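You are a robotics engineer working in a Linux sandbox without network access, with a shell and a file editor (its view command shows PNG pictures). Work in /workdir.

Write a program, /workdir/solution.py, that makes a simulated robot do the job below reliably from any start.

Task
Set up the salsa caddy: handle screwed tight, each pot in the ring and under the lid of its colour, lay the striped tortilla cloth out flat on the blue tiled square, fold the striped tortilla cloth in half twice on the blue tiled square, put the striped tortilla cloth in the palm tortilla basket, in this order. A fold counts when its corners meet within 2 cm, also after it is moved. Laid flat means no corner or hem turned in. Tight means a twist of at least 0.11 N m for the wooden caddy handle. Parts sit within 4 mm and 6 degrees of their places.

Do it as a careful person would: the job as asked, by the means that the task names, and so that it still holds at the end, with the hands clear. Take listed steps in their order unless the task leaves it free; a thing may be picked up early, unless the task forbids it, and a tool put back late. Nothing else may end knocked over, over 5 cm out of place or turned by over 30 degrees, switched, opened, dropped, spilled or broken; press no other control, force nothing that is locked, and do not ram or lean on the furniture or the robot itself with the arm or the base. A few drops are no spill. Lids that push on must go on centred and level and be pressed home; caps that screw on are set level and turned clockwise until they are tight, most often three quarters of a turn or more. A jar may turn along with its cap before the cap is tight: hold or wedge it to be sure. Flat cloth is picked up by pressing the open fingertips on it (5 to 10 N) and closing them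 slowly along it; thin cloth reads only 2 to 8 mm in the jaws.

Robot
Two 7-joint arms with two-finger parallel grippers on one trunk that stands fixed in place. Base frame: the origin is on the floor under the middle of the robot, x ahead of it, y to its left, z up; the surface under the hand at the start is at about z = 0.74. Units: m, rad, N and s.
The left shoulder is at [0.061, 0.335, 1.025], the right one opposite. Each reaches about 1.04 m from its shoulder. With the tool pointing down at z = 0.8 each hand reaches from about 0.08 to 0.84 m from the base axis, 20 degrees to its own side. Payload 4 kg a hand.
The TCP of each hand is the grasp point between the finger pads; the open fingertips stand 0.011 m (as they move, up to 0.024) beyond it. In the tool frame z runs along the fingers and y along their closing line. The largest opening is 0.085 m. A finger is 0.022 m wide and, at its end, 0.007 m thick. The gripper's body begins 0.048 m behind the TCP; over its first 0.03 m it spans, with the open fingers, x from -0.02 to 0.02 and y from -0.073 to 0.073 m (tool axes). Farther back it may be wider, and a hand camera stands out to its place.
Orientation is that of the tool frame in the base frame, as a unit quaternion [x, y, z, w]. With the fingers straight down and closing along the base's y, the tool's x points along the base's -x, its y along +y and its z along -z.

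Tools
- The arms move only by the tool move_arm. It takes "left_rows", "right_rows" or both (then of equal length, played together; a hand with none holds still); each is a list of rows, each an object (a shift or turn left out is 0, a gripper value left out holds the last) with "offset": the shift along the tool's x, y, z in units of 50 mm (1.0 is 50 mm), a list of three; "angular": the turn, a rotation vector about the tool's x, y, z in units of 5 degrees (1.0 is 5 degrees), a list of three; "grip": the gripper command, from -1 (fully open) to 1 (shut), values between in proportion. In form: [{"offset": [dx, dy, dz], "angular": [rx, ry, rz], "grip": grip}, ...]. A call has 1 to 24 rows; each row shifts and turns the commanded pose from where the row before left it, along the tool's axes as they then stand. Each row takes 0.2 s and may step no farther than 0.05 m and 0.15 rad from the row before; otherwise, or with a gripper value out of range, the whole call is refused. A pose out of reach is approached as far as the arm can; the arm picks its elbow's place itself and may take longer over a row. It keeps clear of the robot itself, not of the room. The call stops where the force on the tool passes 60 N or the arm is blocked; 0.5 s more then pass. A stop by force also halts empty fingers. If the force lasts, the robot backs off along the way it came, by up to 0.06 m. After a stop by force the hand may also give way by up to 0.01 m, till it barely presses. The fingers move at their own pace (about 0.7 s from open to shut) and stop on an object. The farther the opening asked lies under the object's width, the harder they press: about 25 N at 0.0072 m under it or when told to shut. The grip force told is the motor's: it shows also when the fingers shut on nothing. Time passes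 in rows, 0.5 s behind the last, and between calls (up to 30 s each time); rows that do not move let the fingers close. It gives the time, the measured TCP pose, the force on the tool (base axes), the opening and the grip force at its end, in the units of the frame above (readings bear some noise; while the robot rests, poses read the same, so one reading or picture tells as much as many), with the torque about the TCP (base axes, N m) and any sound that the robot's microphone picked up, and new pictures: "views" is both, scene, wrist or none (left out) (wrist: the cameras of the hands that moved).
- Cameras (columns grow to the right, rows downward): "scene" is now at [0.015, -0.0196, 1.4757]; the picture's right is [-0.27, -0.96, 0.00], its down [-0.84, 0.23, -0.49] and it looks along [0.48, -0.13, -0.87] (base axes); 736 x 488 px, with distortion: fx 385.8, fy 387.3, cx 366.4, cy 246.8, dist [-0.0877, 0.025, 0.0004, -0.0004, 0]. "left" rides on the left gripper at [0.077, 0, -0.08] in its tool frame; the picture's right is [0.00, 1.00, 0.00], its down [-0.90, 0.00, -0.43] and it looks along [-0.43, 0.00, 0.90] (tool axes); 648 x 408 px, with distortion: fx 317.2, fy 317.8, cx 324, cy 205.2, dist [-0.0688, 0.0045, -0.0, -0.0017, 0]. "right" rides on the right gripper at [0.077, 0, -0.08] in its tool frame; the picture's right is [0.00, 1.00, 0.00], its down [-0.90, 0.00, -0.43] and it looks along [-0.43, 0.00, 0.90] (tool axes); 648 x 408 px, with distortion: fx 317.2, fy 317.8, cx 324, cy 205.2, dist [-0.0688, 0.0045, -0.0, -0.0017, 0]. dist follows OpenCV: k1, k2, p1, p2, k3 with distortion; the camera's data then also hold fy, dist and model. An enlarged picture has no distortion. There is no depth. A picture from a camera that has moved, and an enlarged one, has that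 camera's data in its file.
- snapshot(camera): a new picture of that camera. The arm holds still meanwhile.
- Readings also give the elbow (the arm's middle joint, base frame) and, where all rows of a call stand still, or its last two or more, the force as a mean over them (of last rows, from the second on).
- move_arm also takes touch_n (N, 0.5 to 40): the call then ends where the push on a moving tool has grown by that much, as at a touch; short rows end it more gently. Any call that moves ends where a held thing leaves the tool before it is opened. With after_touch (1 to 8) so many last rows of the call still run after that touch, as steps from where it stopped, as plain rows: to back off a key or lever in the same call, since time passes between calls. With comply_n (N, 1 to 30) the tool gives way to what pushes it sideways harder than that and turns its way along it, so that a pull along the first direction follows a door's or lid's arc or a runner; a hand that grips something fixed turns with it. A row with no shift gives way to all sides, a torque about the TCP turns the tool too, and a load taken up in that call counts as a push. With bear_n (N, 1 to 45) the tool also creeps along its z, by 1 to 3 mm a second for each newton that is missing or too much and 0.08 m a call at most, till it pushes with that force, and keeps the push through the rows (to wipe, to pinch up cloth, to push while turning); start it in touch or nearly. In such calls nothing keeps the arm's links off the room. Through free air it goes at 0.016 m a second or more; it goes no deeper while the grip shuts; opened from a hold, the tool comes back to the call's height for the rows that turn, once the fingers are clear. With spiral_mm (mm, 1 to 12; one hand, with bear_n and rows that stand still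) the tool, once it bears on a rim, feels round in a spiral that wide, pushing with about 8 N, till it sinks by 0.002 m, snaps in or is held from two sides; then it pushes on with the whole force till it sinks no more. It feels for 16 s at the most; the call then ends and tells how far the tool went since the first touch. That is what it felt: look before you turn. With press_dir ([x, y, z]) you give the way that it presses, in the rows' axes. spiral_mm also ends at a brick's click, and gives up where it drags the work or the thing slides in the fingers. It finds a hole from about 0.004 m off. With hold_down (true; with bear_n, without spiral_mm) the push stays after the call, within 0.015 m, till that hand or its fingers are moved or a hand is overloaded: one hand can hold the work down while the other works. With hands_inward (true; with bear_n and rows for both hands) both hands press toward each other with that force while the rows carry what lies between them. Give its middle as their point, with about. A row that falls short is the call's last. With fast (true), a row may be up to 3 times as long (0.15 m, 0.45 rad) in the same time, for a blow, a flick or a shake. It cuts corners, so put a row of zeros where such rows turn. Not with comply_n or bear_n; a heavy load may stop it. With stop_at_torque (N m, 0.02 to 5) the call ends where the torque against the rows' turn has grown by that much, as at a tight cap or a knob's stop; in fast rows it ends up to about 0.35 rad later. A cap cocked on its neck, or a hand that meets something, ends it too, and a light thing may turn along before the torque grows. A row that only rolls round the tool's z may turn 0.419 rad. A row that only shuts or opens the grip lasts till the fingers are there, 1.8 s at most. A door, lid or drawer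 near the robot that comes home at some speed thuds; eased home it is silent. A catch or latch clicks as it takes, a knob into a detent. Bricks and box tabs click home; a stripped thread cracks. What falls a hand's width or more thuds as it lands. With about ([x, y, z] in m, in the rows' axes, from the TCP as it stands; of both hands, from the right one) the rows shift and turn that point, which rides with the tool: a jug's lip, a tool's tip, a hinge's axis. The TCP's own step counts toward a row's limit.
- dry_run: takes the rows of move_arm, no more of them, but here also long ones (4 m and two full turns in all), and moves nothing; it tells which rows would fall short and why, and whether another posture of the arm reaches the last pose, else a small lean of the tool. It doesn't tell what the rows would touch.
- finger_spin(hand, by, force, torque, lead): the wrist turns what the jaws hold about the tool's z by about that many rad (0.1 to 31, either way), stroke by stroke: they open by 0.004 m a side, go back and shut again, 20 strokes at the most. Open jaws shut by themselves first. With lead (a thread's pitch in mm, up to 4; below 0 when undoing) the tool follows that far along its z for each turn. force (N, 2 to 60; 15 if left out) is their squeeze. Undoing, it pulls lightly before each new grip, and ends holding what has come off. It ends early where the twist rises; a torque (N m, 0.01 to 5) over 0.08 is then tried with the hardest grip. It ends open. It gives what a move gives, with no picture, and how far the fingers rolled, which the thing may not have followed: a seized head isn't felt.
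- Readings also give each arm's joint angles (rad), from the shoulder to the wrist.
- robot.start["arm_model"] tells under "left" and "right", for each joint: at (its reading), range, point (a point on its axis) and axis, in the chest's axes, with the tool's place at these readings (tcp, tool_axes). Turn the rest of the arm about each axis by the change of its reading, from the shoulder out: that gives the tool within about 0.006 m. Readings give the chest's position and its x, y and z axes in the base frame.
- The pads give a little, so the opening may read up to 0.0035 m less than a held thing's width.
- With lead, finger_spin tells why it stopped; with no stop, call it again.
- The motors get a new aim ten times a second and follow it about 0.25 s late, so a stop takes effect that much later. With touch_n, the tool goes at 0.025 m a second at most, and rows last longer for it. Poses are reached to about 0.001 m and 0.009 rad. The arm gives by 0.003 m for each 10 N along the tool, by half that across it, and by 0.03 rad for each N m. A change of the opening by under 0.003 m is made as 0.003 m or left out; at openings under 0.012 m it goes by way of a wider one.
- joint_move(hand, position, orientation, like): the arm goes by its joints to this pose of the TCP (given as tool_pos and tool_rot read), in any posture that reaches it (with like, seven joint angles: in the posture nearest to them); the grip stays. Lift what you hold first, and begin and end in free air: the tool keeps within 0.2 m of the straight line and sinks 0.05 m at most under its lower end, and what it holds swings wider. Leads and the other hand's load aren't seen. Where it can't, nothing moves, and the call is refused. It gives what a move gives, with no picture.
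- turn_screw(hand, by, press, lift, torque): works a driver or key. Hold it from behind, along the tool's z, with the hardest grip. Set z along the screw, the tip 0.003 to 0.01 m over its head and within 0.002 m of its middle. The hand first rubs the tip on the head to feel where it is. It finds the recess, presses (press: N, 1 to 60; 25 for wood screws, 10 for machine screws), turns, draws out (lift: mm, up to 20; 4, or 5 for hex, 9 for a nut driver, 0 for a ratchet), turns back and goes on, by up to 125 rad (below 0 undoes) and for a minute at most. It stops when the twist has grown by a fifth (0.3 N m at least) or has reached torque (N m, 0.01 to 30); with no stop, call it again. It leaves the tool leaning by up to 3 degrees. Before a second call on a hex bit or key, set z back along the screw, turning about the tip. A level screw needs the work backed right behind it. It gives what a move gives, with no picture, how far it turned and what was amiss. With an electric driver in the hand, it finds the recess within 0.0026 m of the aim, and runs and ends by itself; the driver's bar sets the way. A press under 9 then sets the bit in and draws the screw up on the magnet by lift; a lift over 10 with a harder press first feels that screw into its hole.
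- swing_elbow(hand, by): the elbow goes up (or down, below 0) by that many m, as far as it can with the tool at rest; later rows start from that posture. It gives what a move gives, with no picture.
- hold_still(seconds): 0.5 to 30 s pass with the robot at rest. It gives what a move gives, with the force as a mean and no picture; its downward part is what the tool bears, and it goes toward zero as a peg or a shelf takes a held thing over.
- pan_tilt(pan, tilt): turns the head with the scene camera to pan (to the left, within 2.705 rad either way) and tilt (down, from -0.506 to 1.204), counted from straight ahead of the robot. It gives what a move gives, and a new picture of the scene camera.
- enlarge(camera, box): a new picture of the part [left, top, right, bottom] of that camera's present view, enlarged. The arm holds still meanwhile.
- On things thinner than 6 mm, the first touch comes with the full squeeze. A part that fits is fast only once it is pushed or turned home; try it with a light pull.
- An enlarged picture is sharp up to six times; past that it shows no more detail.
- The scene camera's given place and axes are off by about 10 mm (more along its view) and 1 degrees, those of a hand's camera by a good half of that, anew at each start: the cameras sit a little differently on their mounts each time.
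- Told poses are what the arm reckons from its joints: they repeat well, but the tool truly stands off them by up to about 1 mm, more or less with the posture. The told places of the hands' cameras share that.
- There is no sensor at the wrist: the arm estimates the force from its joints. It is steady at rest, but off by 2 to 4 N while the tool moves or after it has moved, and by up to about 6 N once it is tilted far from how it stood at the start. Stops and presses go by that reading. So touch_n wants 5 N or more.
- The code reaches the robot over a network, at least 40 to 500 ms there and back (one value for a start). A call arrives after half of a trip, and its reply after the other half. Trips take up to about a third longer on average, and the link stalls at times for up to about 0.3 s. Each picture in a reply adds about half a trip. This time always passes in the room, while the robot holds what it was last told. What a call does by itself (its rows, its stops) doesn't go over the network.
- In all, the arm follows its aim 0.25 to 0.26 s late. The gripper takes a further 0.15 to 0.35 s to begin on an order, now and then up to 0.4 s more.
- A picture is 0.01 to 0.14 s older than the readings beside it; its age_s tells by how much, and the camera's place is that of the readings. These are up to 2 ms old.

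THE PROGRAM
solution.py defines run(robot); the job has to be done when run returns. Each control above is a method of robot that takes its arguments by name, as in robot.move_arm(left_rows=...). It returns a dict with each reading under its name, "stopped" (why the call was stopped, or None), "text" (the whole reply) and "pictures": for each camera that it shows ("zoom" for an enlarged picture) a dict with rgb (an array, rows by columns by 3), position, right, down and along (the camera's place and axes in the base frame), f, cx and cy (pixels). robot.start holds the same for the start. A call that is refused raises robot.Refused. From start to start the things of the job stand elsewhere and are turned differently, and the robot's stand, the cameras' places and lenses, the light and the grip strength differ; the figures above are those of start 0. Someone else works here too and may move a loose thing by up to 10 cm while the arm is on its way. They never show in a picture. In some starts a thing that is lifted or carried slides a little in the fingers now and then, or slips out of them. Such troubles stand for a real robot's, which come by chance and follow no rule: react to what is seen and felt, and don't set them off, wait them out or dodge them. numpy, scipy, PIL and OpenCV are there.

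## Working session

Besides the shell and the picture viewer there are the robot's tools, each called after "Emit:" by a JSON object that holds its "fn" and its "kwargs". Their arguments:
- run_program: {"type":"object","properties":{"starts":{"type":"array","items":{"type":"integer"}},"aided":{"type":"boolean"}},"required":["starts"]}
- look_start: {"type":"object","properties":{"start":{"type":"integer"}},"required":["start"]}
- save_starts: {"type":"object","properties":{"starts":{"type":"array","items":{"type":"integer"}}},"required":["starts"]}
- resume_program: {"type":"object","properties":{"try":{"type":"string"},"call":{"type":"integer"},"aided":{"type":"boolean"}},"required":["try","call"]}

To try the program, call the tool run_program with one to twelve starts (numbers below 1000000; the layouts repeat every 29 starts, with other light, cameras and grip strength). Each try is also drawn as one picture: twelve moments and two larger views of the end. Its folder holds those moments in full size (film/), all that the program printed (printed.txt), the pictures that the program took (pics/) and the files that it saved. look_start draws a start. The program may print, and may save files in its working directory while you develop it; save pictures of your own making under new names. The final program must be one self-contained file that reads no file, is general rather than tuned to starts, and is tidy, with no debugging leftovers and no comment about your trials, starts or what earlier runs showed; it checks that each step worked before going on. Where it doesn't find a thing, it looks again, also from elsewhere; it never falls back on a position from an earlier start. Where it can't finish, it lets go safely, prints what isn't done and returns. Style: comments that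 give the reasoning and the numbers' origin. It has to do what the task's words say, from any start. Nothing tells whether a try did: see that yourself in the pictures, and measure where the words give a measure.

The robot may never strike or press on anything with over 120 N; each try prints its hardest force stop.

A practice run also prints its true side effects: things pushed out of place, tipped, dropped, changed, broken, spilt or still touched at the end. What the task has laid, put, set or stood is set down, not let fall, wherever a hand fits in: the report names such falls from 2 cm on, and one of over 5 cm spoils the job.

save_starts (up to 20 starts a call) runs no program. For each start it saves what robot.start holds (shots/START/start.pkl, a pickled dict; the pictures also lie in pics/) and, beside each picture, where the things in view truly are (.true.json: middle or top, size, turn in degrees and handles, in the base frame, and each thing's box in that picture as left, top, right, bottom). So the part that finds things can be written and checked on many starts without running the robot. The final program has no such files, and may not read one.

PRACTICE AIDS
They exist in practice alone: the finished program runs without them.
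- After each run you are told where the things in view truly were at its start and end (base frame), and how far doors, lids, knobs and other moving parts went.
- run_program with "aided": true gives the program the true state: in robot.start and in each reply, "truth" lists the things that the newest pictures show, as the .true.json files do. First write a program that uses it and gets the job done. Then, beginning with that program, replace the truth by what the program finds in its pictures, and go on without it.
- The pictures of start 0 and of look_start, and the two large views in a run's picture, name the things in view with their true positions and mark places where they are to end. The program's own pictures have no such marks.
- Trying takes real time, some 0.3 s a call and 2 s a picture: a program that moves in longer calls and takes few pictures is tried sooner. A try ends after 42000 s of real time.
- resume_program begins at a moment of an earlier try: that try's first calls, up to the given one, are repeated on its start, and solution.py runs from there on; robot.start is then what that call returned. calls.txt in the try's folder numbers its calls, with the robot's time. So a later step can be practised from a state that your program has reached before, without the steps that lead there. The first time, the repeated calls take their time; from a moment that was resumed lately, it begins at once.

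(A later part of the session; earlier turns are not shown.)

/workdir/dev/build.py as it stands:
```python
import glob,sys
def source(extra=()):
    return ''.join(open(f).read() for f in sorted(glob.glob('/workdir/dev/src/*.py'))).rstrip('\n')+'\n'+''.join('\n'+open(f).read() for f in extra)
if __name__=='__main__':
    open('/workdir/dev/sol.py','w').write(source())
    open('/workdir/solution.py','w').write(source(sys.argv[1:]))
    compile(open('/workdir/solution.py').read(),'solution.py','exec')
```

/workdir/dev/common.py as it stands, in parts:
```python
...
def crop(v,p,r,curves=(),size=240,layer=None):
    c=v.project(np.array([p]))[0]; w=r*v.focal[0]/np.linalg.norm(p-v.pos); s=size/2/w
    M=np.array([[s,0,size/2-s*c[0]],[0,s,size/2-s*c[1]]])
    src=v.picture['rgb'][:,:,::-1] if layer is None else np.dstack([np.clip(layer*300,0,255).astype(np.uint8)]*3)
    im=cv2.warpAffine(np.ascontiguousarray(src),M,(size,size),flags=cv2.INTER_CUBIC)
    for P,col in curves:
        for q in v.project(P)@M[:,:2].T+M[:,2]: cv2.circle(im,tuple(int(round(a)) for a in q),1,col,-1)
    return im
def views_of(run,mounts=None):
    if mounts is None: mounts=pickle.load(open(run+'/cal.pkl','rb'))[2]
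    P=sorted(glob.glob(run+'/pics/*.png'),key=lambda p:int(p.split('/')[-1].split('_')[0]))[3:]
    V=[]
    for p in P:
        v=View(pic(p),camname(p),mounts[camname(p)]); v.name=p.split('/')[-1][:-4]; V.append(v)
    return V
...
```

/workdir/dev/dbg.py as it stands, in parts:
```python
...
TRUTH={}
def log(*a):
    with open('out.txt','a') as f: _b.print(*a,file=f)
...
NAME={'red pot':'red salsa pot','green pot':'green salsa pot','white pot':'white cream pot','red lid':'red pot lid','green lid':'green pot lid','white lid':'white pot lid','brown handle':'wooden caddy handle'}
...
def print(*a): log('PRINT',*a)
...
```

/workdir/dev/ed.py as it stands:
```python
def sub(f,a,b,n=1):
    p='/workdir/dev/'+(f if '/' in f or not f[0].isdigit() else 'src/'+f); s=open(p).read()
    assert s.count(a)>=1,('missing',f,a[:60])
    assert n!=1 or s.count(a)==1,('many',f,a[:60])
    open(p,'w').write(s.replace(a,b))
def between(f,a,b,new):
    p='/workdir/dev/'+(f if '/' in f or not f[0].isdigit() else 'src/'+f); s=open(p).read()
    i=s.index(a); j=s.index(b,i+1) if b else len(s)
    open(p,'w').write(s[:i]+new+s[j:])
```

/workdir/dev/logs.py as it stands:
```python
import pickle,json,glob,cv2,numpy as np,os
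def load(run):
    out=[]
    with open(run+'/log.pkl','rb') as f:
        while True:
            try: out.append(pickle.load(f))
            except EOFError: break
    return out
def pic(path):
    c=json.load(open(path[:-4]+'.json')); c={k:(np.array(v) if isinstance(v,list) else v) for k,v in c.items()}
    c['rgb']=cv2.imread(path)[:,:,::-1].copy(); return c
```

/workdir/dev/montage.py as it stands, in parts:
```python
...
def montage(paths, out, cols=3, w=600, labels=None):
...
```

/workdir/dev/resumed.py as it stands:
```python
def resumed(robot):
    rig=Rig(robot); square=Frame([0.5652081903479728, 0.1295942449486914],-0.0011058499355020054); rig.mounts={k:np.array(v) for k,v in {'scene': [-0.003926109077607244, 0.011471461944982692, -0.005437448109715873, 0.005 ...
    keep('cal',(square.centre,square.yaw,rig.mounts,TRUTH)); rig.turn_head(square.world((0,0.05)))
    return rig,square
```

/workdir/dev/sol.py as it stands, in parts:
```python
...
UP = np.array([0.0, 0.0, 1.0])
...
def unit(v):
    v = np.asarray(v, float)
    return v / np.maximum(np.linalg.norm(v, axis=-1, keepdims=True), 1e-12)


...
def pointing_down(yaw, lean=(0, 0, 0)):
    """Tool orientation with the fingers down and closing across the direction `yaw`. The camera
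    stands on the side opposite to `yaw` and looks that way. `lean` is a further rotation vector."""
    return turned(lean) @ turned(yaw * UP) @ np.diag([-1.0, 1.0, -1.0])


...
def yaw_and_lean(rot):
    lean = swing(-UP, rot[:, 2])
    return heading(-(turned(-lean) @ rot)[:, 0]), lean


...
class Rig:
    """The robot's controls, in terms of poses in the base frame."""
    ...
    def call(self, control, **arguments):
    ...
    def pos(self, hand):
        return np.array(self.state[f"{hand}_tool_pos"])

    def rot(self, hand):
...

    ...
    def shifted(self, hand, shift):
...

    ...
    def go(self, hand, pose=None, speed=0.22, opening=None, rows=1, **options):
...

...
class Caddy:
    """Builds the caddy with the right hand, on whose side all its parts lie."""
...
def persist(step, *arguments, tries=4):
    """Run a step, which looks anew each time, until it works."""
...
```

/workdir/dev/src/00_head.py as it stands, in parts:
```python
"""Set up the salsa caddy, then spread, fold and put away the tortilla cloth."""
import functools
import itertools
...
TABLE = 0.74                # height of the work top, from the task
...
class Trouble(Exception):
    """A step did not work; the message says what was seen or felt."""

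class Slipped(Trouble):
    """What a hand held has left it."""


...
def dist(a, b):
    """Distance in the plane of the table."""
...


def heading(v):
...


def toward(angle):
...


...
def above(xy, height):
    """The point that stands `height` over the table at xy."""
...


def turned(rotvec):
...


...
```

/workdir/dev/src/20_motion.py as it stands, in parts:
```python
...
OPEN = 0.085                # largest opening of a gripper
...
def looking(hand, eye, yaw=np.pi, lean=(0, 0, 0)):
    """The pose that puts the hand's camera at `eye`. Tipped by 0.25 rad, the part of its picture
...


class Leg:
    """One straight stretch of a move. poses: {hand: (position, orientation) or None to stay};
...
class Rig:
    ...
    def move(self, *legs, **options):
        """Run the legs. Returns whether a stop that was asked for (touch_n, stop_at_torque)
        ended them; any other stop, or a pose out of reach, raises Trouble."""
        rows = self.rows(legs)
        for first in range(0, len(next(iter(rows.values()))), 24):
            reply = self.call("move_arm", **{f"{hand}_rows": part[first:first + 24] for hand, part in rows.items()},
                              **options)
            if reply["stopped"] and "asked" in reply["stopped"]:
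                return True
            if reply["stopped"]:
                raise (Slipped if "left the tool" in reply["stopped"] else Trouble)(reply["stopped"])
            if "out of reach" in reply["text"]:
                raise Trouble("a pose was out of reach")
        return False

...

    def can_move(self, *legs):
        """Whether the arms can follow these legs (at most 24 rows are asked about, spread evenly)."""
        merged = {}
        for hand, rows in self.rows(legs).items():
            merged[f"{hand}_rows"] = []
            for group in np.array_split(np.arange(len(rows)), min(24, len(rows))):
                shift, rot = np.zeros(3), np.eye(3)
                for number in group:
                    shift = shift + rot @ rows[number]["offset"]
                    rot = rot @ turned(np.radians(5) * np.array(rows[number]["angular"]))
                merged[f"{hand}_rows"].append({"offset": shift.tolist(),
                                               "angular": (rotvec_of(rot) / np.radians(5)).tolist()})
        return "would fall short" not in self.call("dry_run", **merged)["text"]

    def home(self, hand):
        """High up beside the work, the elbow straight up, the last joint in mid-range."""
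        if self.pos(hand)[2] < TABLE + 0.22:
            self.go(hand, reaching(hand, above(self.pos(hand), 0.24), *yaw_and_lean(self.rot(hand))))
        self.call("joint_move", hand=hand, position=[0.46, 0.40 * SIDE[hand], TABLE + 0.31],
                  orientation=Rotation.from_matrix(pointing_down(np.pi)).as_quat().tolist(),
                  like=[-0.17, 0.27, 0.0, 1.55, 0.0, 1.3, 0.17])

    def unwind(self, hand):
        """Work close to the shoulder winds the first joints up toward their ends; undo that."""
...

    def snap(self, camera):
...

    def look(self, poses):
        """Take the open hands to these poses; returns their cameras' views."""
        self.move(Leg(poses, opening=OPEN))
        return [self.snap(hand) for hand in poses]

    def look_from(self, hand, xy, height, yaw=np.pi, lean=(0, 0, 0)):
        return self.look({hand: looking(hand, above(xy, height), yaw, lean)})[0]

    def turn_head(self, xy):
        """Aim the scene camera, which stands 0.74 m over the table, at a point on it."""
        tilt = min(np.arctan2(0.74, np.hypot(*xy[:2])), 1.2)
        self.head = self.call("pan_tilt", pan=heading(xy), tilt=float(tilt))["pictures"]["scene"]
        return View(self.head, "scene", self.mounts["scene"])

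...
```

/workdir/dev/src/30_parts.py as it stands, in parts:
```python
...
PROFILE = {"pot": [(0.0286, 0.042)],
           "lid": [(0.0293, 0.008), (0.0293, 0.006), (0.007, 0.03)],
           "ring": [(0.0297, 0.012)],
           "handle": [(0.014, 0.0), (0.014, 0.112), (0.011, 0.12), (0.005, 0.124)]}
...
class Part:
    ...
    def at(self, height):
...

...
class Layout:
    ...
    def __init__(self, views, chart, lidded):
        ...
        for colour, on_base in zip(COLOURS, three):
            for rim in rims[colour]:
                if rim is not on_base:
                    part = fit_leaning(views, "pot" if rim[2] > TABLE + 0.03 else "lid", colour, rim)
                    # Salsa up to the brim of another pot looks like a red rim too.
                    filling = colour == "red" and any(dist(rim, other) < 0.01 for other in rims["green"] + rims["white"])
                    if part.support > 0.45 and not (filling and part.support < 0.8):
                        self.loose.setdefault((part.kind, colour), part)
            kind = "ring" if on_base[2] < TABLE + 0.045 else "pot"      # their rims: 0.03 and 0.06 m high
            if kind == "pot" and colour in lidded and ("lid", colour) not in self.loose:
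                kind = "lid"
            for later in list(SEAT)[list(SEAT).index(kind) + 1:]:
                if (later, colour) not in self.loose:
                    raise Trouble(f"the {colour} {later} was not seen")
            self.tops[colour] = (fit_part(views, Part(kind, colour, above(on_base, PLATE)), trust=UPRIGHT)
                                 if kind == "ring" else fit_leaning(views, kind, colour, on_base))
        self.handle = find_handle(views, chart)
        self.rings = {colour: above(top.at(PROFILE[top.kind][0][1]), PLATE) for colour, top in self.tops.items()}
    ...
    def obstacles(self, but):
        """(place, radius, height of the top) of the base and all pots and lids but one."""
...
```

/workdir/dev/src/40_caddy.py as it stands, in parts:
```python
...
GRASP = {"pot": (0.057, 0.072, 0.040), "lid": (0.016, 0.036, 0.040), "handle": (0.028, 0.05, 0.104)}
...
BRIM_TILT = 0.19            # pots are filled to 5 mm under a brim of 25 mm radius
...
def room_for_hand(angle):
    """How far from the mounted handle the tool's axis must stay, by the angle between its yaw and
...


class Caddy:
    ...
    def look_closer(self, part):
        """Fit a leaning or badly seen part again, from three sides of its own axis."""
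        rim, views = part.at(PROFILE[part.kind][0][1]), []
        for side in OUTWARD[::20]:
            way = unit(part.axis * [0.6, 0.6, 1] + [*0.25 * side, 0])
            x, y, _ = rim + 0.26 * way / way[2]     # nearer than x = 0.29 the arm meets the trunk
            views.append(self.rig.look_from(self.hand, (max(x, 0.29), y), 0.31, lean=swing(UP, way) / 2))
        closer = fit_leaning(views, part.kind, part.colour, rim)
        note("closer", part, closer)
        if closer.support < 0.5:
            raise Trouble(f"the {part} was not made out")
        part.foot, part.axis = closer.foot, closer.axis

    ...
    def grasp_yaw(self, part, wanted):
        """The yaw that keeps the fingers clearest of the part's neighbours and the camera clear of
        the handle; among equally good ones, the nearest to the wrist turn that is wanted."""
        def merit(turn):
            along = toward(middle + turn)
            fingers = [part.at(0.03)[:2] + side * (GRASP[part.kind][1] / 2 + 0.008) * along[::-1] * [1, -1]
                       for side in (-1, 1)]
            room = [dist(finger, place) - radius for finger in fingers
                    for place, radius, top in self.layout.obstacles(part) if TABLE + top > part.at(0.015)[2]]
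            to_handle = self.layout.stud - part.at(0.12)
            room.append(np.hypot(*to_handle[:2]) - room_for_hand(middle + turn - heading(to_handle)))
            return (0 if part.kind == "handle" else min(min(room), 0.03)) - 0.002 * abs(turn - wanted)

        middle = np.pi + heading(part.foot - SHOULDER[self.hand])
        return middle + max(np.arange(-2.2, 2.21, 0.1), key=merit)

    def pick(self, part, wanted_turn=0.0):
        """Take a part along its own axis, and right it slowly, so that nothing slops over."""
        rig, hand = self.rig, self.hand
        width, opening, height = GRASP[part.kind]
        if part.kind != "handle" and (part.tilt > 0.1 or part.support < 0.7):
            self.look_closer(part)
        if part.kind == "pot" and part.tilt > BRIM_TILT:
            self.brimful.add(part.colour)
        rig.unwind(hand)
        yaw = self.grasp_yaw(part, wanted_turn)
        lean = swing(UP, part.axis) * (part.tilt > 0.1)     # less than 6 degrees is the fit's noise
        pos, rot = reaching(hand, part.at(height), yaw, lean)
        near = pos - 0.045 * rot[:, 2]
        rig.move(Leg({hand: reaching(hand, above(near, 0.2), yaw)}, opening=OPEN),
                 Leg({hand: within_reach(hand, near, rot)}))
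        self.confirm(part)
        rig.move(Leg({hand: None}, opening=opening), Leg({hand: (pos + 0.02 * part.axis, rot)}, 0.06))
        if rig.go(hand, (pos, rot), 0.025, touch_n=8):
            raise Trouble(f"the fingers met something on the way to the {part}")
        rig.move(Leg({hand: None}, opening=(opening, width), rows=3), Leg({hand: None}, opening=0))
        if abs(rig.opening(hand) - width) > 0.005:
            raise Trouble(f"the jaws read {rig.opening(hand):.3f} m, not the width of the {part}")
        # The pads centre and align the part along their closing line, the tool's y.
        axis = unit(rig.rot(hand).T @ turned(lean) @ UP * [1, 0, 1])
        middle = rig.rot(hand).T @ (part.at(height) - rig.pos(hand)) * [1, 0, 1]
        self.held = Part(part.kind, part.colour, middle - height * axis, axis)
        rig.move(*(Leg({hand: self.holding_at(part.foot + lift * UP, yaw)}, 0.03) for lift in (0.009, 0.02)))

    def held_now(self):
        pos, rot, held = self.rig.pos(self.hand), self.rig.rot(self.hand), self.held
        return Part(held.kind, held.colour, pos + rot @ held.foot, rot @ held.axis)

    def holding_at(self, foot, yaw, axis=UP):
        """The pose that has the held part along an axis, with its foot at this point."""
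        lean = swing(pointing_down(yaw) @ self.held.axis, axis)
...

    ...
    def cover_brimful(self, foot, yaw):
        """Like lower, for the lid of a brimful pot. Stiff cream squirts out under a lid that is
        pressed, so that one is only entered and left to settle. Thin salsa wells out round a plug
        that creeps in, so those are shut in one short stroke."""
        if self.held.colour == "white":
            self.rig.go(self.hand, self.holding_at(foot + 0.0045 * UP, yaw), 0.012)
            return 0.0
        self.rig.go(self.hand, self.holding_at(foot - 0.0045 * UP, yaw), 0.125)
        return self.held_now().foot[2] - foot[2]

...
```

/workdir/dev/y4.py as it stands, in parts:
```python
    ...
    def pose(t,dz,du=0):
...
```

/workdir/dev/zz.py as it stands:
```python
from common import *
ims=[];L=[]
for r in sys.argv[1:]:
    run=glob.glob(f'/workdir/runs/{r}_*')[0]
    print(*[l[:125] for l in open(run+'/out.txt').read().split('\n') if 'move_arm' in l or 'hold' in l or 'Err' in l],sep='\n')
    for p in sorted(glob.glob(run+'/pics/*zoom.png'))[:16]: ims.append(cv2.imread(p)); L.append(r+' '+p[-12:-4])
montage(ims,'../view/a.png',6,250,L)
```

Emit:
{"fn": "resume_program", "kwargs": {"try": "045_start85", "call": 241}}

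```text
start 85: the program ran to its end; ended at 670 s after 8 calls; force stops 0; side effects: something was spilt; picture: runs/052_start85/film.png
truly, at the start (base frame, m): stone caddy base middle [0.68, -0.072, 0.756], turned 96.0 degrees; red salsa pot middle [0.515, -0.111, 0.769], turned -90.0 degrees; red pot lid middle [0.42, -0.361, 0.763], turned -171.0 degrees; green salsa pot middle [0.515, -0.189, 0.769], turned -90.0 degrees; green pot lid middle [0.435, -0.267, 0.763], turned -90.0 degrees; white cream pot middle [0.566, -0.276, 0.766], turned 142.0 degrees; white pot lid middle [0.424, -0.057, 0.759], turned -80.0 degrees; wooden caddy handle middle [0.505, -0.345, 0.81], turned -90.0 degrees; striped tortilla cloth middle [0.807, 0.51, 0.759], its own corners [[0.893, 0.436, 0.745], [0.862, 0.518, 0.741], [0.799, 0.525, 0.777], [0.853, 0.456, 0.788]], 20% lying open; blue tiled square top [0.565, 0.13, 0.74], turned 90.0 degrees; tortilla basket top [0.497, 0.453, 0.745], turned -94.0 degrees; purple prep board middle [0.475, -0.225, 0.744], turned -90.0 degrees; palm tortilla basket middle [0.497, 0.453, 0.76], turned -94.0 degrees; caddy leaflet middle [0.929, -0.037, 0.873], turned -94.0 degrees
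truly, at the end (base frame, m): stone caddy base middle [0.681, -0.117, 0.756], turned 96.0 degrees; red salsa pot middle [0.618, -0.123, 0.779], turned -40.0 degrees; red pot lid middle [0.618, -0.124, 0.809], turned -118.0 degrees; green salsa pot middle [0.718, -0.169, 0.779], turned -93.0 degrees; green pot lid middle [0.717, -0.168, 0.809], turned -85.0 degrees; white cream pot middle [0.707, -0.058, 0.779], turned 158.0 degrees; white pot lid middle [0.707, -0.057, 0.809], turned -91.0 degrees; wooden caddy handle middle [0.681, -0.117, 0.82], turned -59.0 degrees; striped tortilla cloth middle [0.807, 0.51, 0.759], its own corners [[0.893, 0.436, 0.745], [0.862, 0.518, 0.741], [0.799, 0.525, 0.777], [0.853, 0.456, 0.788]], 20% lying open; blue tiled square top [0.565, 0.13, 0.74], turned 90.0 degrees; tortilla basket top [0.497, 0.453, 0.745], turned -94.0 degrees; caddy leaflet middle [0.929, -0.037, 0.873], turned -94.0 degrees; palm tortilla basket middle [0.497, 0.453, 0.76], turned -94.0 degrees; purple prep board middle [0.475, -0.225, 0.744], turned -90.0 degrees
```

```bash
cd /workdir/dev; python3 zz.py 051 052 | cut -c1-105
```

```text
  #1 move_arm t=549.5 real=647  r[14] p=[0.6026, -0.3247, 0.836] F=[-1.5, 1.3, 0.0] Mz=0.26 o=0.0176 g=21
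  #3 move_arm t=551.1 real=701  r[1] p=[0.6026, -0.3247, 0.836] F=[-1.5, 1.0, 0.1] Mz=0.22 o=0.0364 g=0.1
  #4 hold_still t=553.8 real=853 {'seconds': 2}  
  #6 move_arm t=554.8 real=855  r[1] p=[0.6025, -0.3247, 0.8359] F=[-1.4, 1.5, 0.1] Mz=0.2 o=0.0368 g=0.1
  #7 move_arm t=556.3 real=857  r[2] p=[0.6025, -0.3243, 0.8762] F=[-2.1, 0.1, 0.9] Mz=-0.02 o=0.08 g=0.1
  #1 move_arm t=659.3 real=39  r[14] p=[0.7078, -0.0582, 0.8376] F=[-0.2, 0.8, 4.6] Mz=-0.03 o=0.0176 g=2
  #3 move_arm t=661.7 real=81  r[1] p=[0.7073, -0.058, 0.8355] F=[1.0, 0.9, 0.0] Mz=-0.22 o=0.0364 g=0.1 
  #4 hold_still t=664.7 real=83 {'seconds': 2}  
  #6 move_arm t=666.7 real=86  r[1] p=[0.7074, -0.058, 0.8359] F=[1.0, 0.9, 0.0] Mz=-0.22 o=0.0364 g=0.0 
  #7 move_arm t=668.7 real=87  r[2] p=[0.7078, -0.0583, 0.8761] F=[0.3, -0.2, 0.9] Mz=-0.2 o=0.0799 g=0.0
```

View /workdir/view/a.png

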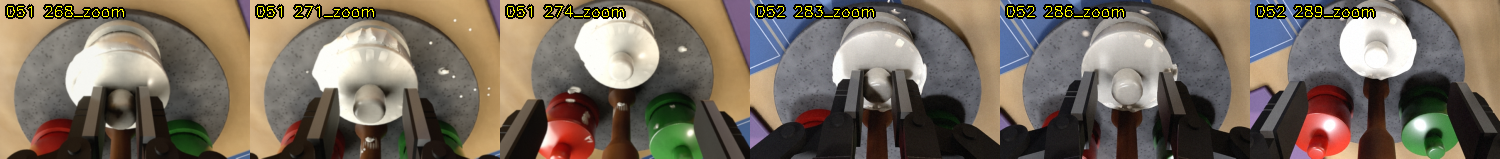

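```bash
cd /workdir/dev; cat > y7.py <<'E'
def run(robot):
    rig=Rig(robot); h='right'
    z=lambda:rig.call('enlarge',camera=h,box=[224,190,424,360])
    yaw,lean=yaw_and_lean(rig.rot(h)); pos=rig.pos(h)+.04*UP
    rig.go(h,rig.shifted(h,.02*UP),.02)
    for a in (0,8,16,22,28,34,40):
        rig.go(h,(pos,pointing_down(yaw,-unit(lean)*np.radians(a))),.04); rig.call('hold_still',seconds=3); log('hold',a); z()
E
python3 build.py dbg.py y7.py
```

```text
(no output)
```

Emit:
{"fn": "resume_program", "kwargs": {"try": "028_start85", "call": 153}}

```text
start 85: the program ran to its end; ended at 497 s after 22 calls; force stops 0; side effects: caddy white is still touched; picture: runs/053_start85/film.png
truly, at the start (base frame, m): stone caddy base middle [0.68, -0.072, 0.756], turned 96.0 degrees; red salsa pot middle [0.515, -0.111, 0.769], turned -90.0 degrees; red pot lid middle [0.42, -0.361, 0.763], turned -171.0 degrees; green salsa pot middle [0.515, -0.189, 0.769], turned -90.0 degrees; green pot lid middle [0.435, -0.267, 0.763], turned -90.0 degrees; white cream pot middle [0.566, -0.276, 0.766], turned 142.0 degrees; white pot lid middle [0.424, -0.057, 0.759], turned -80.0 degrees; wooden caddy handle middle [0.505, -0.345, 0.81], turned -90.0 degrees; striped tortilla cloth middle [0.807, 0.51, 0.759], its own corners [[0.893, 0.436, 0.745], [0.862, 0.518, 0.741], [0.799, 0.525, 0.777], [0.853, 0.456, 0.788]], 20% lying open; blue tiled square top [0.565, 0.13, 0.74], turned 90.0 degrees; tortilla basket top [0.497, 0.453, 0.745], turned -94.0 degrees; purple prep board middle [0.475, -0.225, 0.744], turned -90.0 degrees; palm tortilla basket middle [0.497, 0.453, 0.76], turned -94.0 degrees; caddy leaflet middle [0.929, -0.037, 0.873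], turned -94.0 degrees
truly, at the end (base frame, m): stone caddy base middle [0.681, -0.117, 0.756], turned 96.0 degrees; red salsa pot middle [0.618, -0.123, 0.779], turned -40.0 degrees; red pot lid middle [0.42, -0.361, 0.763], turned -171.0 degrees; green salsa pot middle [0.718, -0.169, 0.779], turned -93.0 degrees; green pot lid middle [0.435, -0.267, 0.763], turned -90.0 degrees; white cream pot middle [0.585, -0.276, 0.81], turned 136.0 degrees; white pot lid middle [0.424, -0.057, 0.759], turned -80.0 degrees; wooden caddy handle middle [0.681, -0.117, 0.82], turned -60.0 degrees; striped tortilla cloth middle [0.807, 0.51, 0.759], its own corners [[0.893, 0.436, 0.745], [0.862, 0.518, 0.741], [0.799, 0.525, 0.777], [0.853, 0.456, 0.788]], 20% lying open; blue tiled square top [0.565, 0.13, 0.74], turned 90.0 degrees; tortilla basket top [0.497, 0.453, 0.745], turned -94.0 degrees; purple prep board middle [0.475, -0.225, 0.744], turned -90.0 degrees; palm tortilla basket middle [0.497, 0.453, 0.76], turned -94.0 degrees; caddy leaflet middle [0.929, -0.037, 0.873], turned -94.0 degrees
```

```bash
cd /workdir/dev; sed -i 's/,6,250,L/,4,330,L/' zz.py; python3 zz.py 053 | cut -c1-45 | paste - - -
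```

```text
  #1 move_arm t=447.1 real=7  r[6] p=[0.5721,	  #2 move_arm t=451.5 real=43  r[13] p=[0.572	  #3 hold_still t=455.5 real=49 {'seconds': 3
hold 0	  #5 move_arm t=458.4 real=89  r[6] p=[0.572,	  #6 hold_still t=462.5 real=99 {'seconds': 3
hold 8	  #8 move_arm t=465.4 real=111  r[6] p=[0.572	  #9 hold_still t=469.4 real=119 {'seconds': 
hold 16	  #11 move_arm t=472.1 real=158  r[5] p=[0.57	  #12 hold_still t=476.1 real=174 {'seconds':
hold 22	  #14 move_arm t=478.6 real=183  r[4] p=[0.57	  #15 hold_still t=482.6 real=192 {'seconds':
hold 28	  #17 move_arm t=485.3 real=229  r[5] p=[0.57	  #18 hold_still t=489.3 real=246 {'seconds':
hold 34	  #20 move_arm t=492.0 real=251  r[5] p=[0.57	  #21 hold_still t=496.0 real=257 {'seconds':
hold 40		
```

View /workdir/view/a.png

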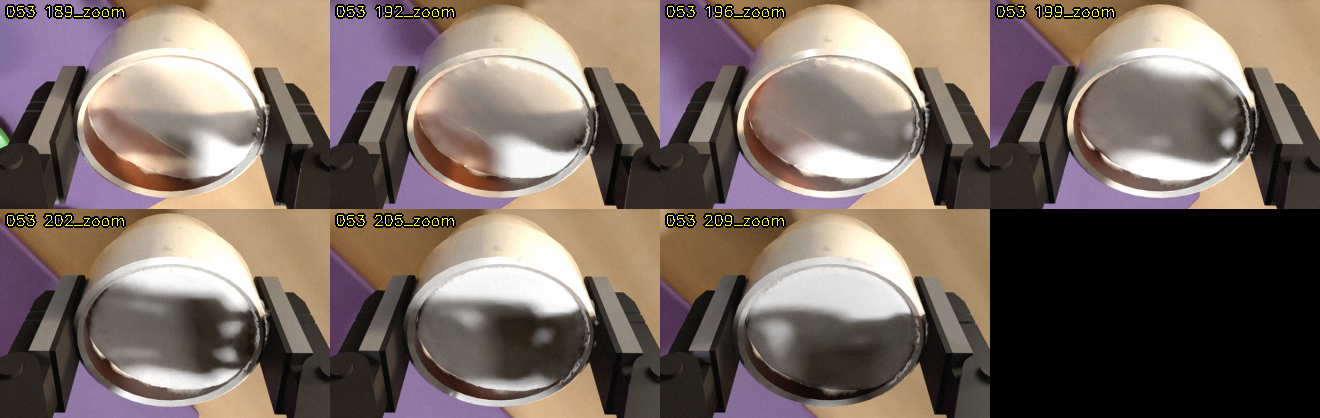

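```bash
cd /workdir/dev; python3 - <<'E'
from ed import *
f='src/40_caddy.py'
sub(f,'''        if part.kind == "pot" and part.tilt > BRIM_TILT:
            self.brimful.add(part.colour)
''','')
sub(f,'''for lift in (0.009, 0.02)))
''','''for lift in (0.009, 0.02)))
        if part.kind == "pot" and part.tilt > BRIM_TILT:
            self.brimful.add(part.colour)
            if part.colour == "white":      # stiff cream stays heaped till it is tipped 30 degrees back
                back, foot = turned(-0.56 * unit(lean)) @ UP, part.foot + 0.04 * UP
                rig.move(*(Leg({hand: self.holding_at(foot, yaw, axis)}, 0.04, rows=rows)
                           for axis, rows in ((UP, 1), (back, 1), (back, 20), (UP, 1))))
''')
sub(f,'''        rim, views = part.at(PROFILE[part.kind][0][1]), []
''','''        rim, views = part.at(PROFILE[part.kind][0][1]), []
        self.rig.unwind(self.hand)
''')
between(f,'''        """The yaw that keeps the fingers clearest''','''        middle = np.pi + heading(part.foot''','''        """The yaw that keeps the fingers clearest of the part's neighbours and of the low side of a
        leaning pot, and the camera clear of the handle; among equally good ones, the nearest to
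        the wrist turn that is wanted."""
        def merit(turn):
            closing = toward(middle + turn + np.pi / 2)
            fingers = [part.at(0.03)[:2] + side * (GRASP[part.kind][1] / 2 + 0.008) * closing for side in (-1, 1)]
            room = [dist(finger, place) - radius for finger in fingers
                    for place, radius, top in self.layout.obstacles(part) if TABLE + top > part.at(0.015)[2]]
            to_handle = self.layout.stud - part.at(0.12)
            room.append(np.hypot(*to_handle[:2]) - room_for_hand(middle + turn - heading(to_handle)))
            return ((0 if part.kind == "handle" else min(min(room), 0.03)) - 0.002 * abs(turn - wanted)
                    - 0.03 * abs(closing @ part.axis[:2]) * (part.kind == "pot"))

''')
sub(f,'''foot + 0.0045 * UP, yaw), 0.012)''','''foot + 0.002 * UP, yaw), 0.008)''')
sub('00_head.py','''class Slipped(Trouble):
    """What a hand held has left it."""
''','''class FellShort(Trouble):
    """An arm did not get all the way to a pose."""
''')
f='src/20_motion.py'
sub(f,'''raise (Slipped if "left the tool" in reply["stopped"] else Trouble)(reply["stopped"])''','''raise Trouble(reply["stopped"])''')
sub(f,'raise Trouble("a pose was out of reach")','raise FellShort("a pose was out of reach")')
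between(f,'    def look(self, poses):','    def turn_head','''    def look_from(self, hand, xy, height, yaw=np.pi, lean=(0, 0, 0)):
        """The view of a hand's camera from this place, or from as near to it as the arm gets."""
        with contextlib.suppress(FellShort):
            self.go(hand, looking(hand, above(xy, height), yaw, lean), opening=OPEN)
        return self.snap(hand)

''')
between(f,'    def can_move','    def home','')
sub('00_head.py','import functools','import contextlib\nimport functools')
sub('30_parts.py','''            kind = "ring" if on_base[2] < TABLE + 0.045 else "pot"      # their rims: 0.03 and 0.06 m high
''','''            # The rims of a ring and of a pot in it are 0.03 and 0.06 m high.
            kind = "ring" if on_base[2] < TABLE + (0.045 if ("pot", colour) in self.loose else 0.036) else "pot"
''')
E
grep -n "Slipped\|can_move\|\.look(\|farthest(" src/*; grep -n "NOTE layout" -B1 ../runs/050_start8[56]/out.txt | cut -c1-70 | grep snapshot; cat res.py
```

```text
src/50_sheet.py:131:    def farthest(self, direction):
src/55_grip.py:55:        except Slipped:     # a heap that gives way between the fingers is reported so too
src/55_grip.py:63:        raise Slipped("the cloth slipped out of the fingers")
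src/55_grip.py:147:            except Slipped:     # open fingers that come off the cloth can be reported so too
src/60_cloth.py:218:            sheet = self.look()
src/60_cloth.py:304:                    sheet = self.look()
../runs/050_start85/out.txt-40-  #39 snapshot right
../runs/050_start85/out.txt-69-  #64 snapshot right
../runs/050_start85/out.txt-96-  #88 snapshot right
../runs/050_start85/out.txt-125-  #113 snapshot right
../runs/050_start85/out.txt-154-  #138 snapshot right
../runs/050_start85/out.txt-183-  #163 snapshot right
../runs/050_start85/out.txt-212-  #188 snapshot right
../runs/050_start85/out.txt-248-  #219 snapshot right
../runs/050_start85/out.txt-286-  #252 snapshot right
../runs/050_start86/out.txt-40-  #39 snapshot right
../runs/050_start86/out.txt-69-  #64 snapshot right
../runs/050_start86/out.txt-95-  #87 snapshot right
../runs/050_start86/out.txt-124-  #112 snapshot right
../runs/050_start86/out.txt-153-  #137 snapshot right
../runs/050_start86/out.txt-183-  #163 snapshot right
../runs/050_start86/out.txt-213-  #189 snapshot right
../runs/050_start86/out.txt-251-  #222 snapshot right
../runs/050_start86/out.txt-282-  #249 snapshot right
"""python3 res.py RUN : writes resumed.py with that run's calibration"""
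import sys,pickle,glob,numpy as np
run='/workdir/runs/'+sys.argv[1]
c,y,m,T=pickle.load(open(run+'/cal.pkl','rb'))
open('/workdir/dev/resumed.py','w').write(f'''def resumed(robot):
    rig=Rig(robot); square=Frame({c.tolist()},{y}); rig.mounts={{k:np.array(v) for k,v in { {k:v.tolist() for k,v in m.items()} }.items()}}
    keep('cal',(square.centre,square.yaw,rig.mounts,TRUTH)); rig.turn_head(square.world((0,0.05)))
    return rig,square
''')
```

```bash
cd /workdir/dev; python3 - <<'E'
from ed import *
sub('00_head.py','''class FellShort(Trouble):''','''class Slipped(Trouble):
    """What a hand held has left it."""


class FellShort(Trouble):''')
sub('20_motion.py','''raise Trouble(reply["stopped"])''','''raise (Slipped if "left the tool" in reply["stopped"] else Trouble)(reply["stopped"])''')
sub('30_parts.py','''            # The rims of a ring and of a pot in it are 0.03 and 0.06 m high.
            kind = "ring" if on_base[2] < TABLE + (0.045 if ("pot", colour) in self.loose else 0.036) else "pot"
''','''            kind = "ring" if on_base[2] < TABLE + 0.045 else "pot"      # their rims: 0.03 and 0.06 m high
''')
E
cat > y5.py <<'E'
def run(robot):
    rig,sq=resumed(robot)
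    try:
        caddy=Caddy(rig,sq); caddy.lidded={'red','green'}
        for kind,colour in (('pot','white'),('lid','white')): persist(caddy.place,kind,colour,tries=2)
    except Exception: log(_tb.format_exc())
    for n in ['stone caddy base',*NAME.values()]: log('END',n,TRUTH[n]['centre'],TRUTH[n]['tilt'],TRUTH[n]['foot_top_z'])
E
python3 res.py 050_start86; python3 build.py dbg.py resumed.py y5.py
cat > tv.py <<'E'
from common import *
ims=[];L=[]
for r in sys.argv[1:]:
    run=glob.glob(f'/workdir/runs/{r}*')[0]; V=views_of(run)
    p=np.array([t for n,_,x in load(run) for t in x.get('truth') or [] if t['name']=='stone caddy base'][-1]['centre'])+.03*UP
    for v in V[-3:]: ims.append(crop(v,p,0.11,size=330)); L.append(r+' '+v.name)
montage(ims,'../view/a.png',3,330,L)
E
```

```text
(no output)
```

Emit:
{"fn": "resume_program", "kwargs": {"try": "050_start86", "call": 176, "aided": true}}

```text
start 86: the program ran to its end; ended at 592 s after 77 calls; force stops 0; side effects: none; picture: runs/054_start86/film.png
truly, at the start (base frame, m): stone caddy base middle [0.635, -0.27, 0.756], turned -90.0 degrees; red salsa pot middle [0.493, -0.187, 0.769], turned 5.0 degrees; red pot lid middle [0.353, -0.262, 0.763], turned -70.0 degrees; green salsa pot middle [0.465, -0.289, 0.769], turned -90.0 degrees; green pot lid middle [0.375, -0.348, 0.763], turned -81.0 degrees; white cream pot middle [0.389, -0.489, 0.766], turned -104.0 degrees; white pot lid middle [0.372, -0.092, 0.755], turned 37.0 degrees; wooden caddy handle middle [0.455, -0.445, 0.81], turned -90.0 degrees; striped tortilla cloth middle [0.684, 0.353, 0.757], its own corners [[0.802, 0.329, 0.757], [0.739, 0.41, 0.741], [0.652, 0.328, 0.763], [0.719, 0.293, 0.741]],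 22% lying open; blue tiled square top [0.515, 0.03, 0.74], turned 90.0 degrees; tortilla basket top [0.449, 0.354, 0.745], turned -87.0 degrees; purple prep board middle [0.425, -0.325, 0.744], turned -90.0 degrees; palm tortilla basket middle [0.449, 0.354, 0.76], turned -87.0 degrees
truly, at the end (base frame, m): stone caddy base middle [0.561, -0.225, 0.756], turned -110.0 degrees; red salsa pot middle [0.621, -0.246, 0.779], turned -27.0 degrees; red pot lid middle [0.62, -0.246, 0.809], turned -97.0 degrees; green salsa pot middle [0.55, -0.161, 0.779], turned -104.0 degrees; green pot lid middle [0.549, -0.16, 0.809], turned -89.0 degrees; white cream pot middle [0.513, -0.265, 0.779], turned -162.0 degrees; white pot lid middle [0.514, -0.265, 0.809], turned -14.0 degrees; wooden caddy handle middle [0.561, -0.225, 0.82], turned -87.0 degrees; striped tortilla cloth middle [0.684, 0.353, 0.757], its own corners [[0.802, 0.329, 0.757], [0.739, 0.41, 0.741], [0.652, 0.328, 0.763], [0.719, 0.293, 0.741]], 22% lying open; blue tiled square top [0.515, 0.03, 0.74], turned 90.0 degrees; tortilla basket top [0.449, 0.354, 0.745], turned -87.0 degrees; palm tortilla basket middle [0.449, 0.354, 0.76], turned -87.0 degrees; purple prep board middle [0.395, -0.314, 0.744], turned -80.0 degrees; caddy leaflet middle [0.916, 0.047, 0.873], turned -86.0 degrees
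```

```bash
cd /workdir/dev; python3 tv.py 054; grep -B2 -A2 "NOTE seat\|PRINT" ../runs/054_start86/out.txt | cut -c1-110
```

```text
  #33 move_arm t=505.4 real=862  r[2] p=[0.5103, -0.2674, 0.8165] F=[-0.5, 0.9, -1.1] Mz=0.16 o=0.056 g=21.3 q
  #34 move_arm t=507.6 real=878 {'touch_n': 6} r[9] p=[0.511, -0.2666, 0.7998] F=[-1.2, -0.6, -0.4] Mz=0.24 o=
NOTE seat white pot (0, 0) 0.0016
  #35 move_arm t=508.8 real=882  r[1] p=[0.511, -0.2666, 0.7998] F=[-0.9, -0.5, -0.5] Mz=0.25 o=0.0728 g=0.0 q
  #36 move_arm t=511.0 real=888  r[7] p=[0.5115, -0.2663, 0.9409] F=[-1.0, 0.7, -1.5] Mz=0.0 o=0.0728 g=0.1 q7
--
  #60 move_arm t=561.7 real=952  r[1] p=[0.512, -0.2663, 0.8523] F=[-1.5, -0.6, -0.7] Mz=0.14 o=0.018 g=20.6 q
  #61 move_arm t=564.5 real=976  r[11] p=[0.512, -0.2662, 0.8359] F=[-2.2, -0.5, 0.2] Mz=0.22 o=0.018 g=21.8 q
NOTE seat white lid (0, 0) 0.0
  #62 move_arm t=565.9 real=998  r[1] p=[0.5119, -0.2662, 0.836] F=[-1.1, 0.2, -0.8] Mz=0.21 o=0.036 g=0.0 q7=
  #63 move_arm t=567.9 real=1001  r[6] p=[0.5121, -0.2657, 0.9405] F=[-0.2, 0.4, 0.3] Mz=0.05 o=0.036 g=0.1 q7
```

View /workdir/view/a.png

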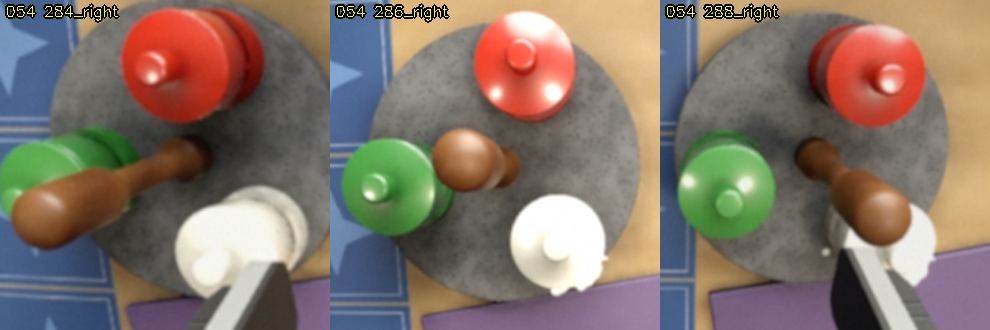

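```bash
cd /workdir/dev; cat > t.py <<'E'
from logs import *
import glob
for run in sorted(glob.glob('/workdir/runs/0*')):
    try: L=load(run)
    except Exception: continue
    last={}
    for n,name,r in L:
        for t in r.get('truth') or []:
            if t['name'] in('stone caddy base','palm tortilla basket','caddy leaflet') and 'centre' in t:
                c=np.array(t['centre'])
                if t['name'] in last:
                    d=c-last[t['name']][0]
                    if np.linalg.norm(d)>0.015 and not (t['name'][0]=='s' and 60<n<110 and np.linalg.norm(d)<.047): print(run[-12:],t['name'][:11],'call',last[t['name']][1],n,'t',round(r.get('clock',0)),(d[:2]*1e3).round())
                last[t['name']]=(c,n)
E
python3 t.py; head -12 ../runs/054_start86/out.txt | cut -c1-110
```

```text
s/008_start3 stone caddy call 29 30 t 234 [  4. -68.]
/011_start17 palm tortil call 57 58 t 182 [-19.  12.]
s/011_start8 palm tortil call 66 67 t 199 [ -1. -47.]
s/011_start8 palm tortil call 67 68 t 211 [ -3. -35.]
s/011_start8 palm tortil call 68 69 t 217 [ -48. -275.]
s/011_start8 palm tortil call 70 71 t 223 [296. 287.]
s/011_start8 palm tortil call 85 86 t 274 [-19.   1.]
s/011_start8 palm tortil call 89 92 t 309 [37. -2.]
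/054_start86 stone caddy call 1 2 t 442 [-74.  45.]
  #1 pan_tilt t=439.3 real=474 {'pan': 0.1540948804645992, 'tilt': 0.9578941379874154}  
  #2 move_arm t=442.1 real=495  r[10] p=[0.3787, -0.0708, 0.9733] F=[-0.7, -0.5, -0.1] Mz=0.15 o=0.0852 g=0.1 
  #3 snapshot right
  #4 move_arm t=444.1 real=497  r[5] p=[0.3591, -0.2703, 0.9731] F=[-0.9, 0.3, -1.0] Mz=0.18 o=0.0852 g=0.0 q7
  #5 snapshot right
  #6 move_arm t=445.9 real=500  r[5] p=[0.3789, -0.471, 0.9743] F=[-2.2, 0.2, 0.1] Mz=0.01 o=0.0852 g=0.0 q7=0
  #7 snapshot right
  #8 move_arm t=448.0 real=502  r[5] p=[0.5799, -0.4093, 0.9731] F=[-1.5, 0.1, 0.0] Mz=0.22 o=0.0852 g=0.0 q7=
  #9 snapshot right
  #10 move_arm t=449.6 real=504  r[4] p=[0.4878, -0.2705, 0.9732] F=[-0.5, -1.5, -0.3] Mz=0.13 o=0.0852 g=0.0 
  #11 snapshot right
  #12 move_arm t=451.6 real=507  r[4] p=[0.5797, -0.1301, 0.9742] F=[0.1, -0.7, -1.5] Mz=0.13 o=0.0852 g=0.0 q
```

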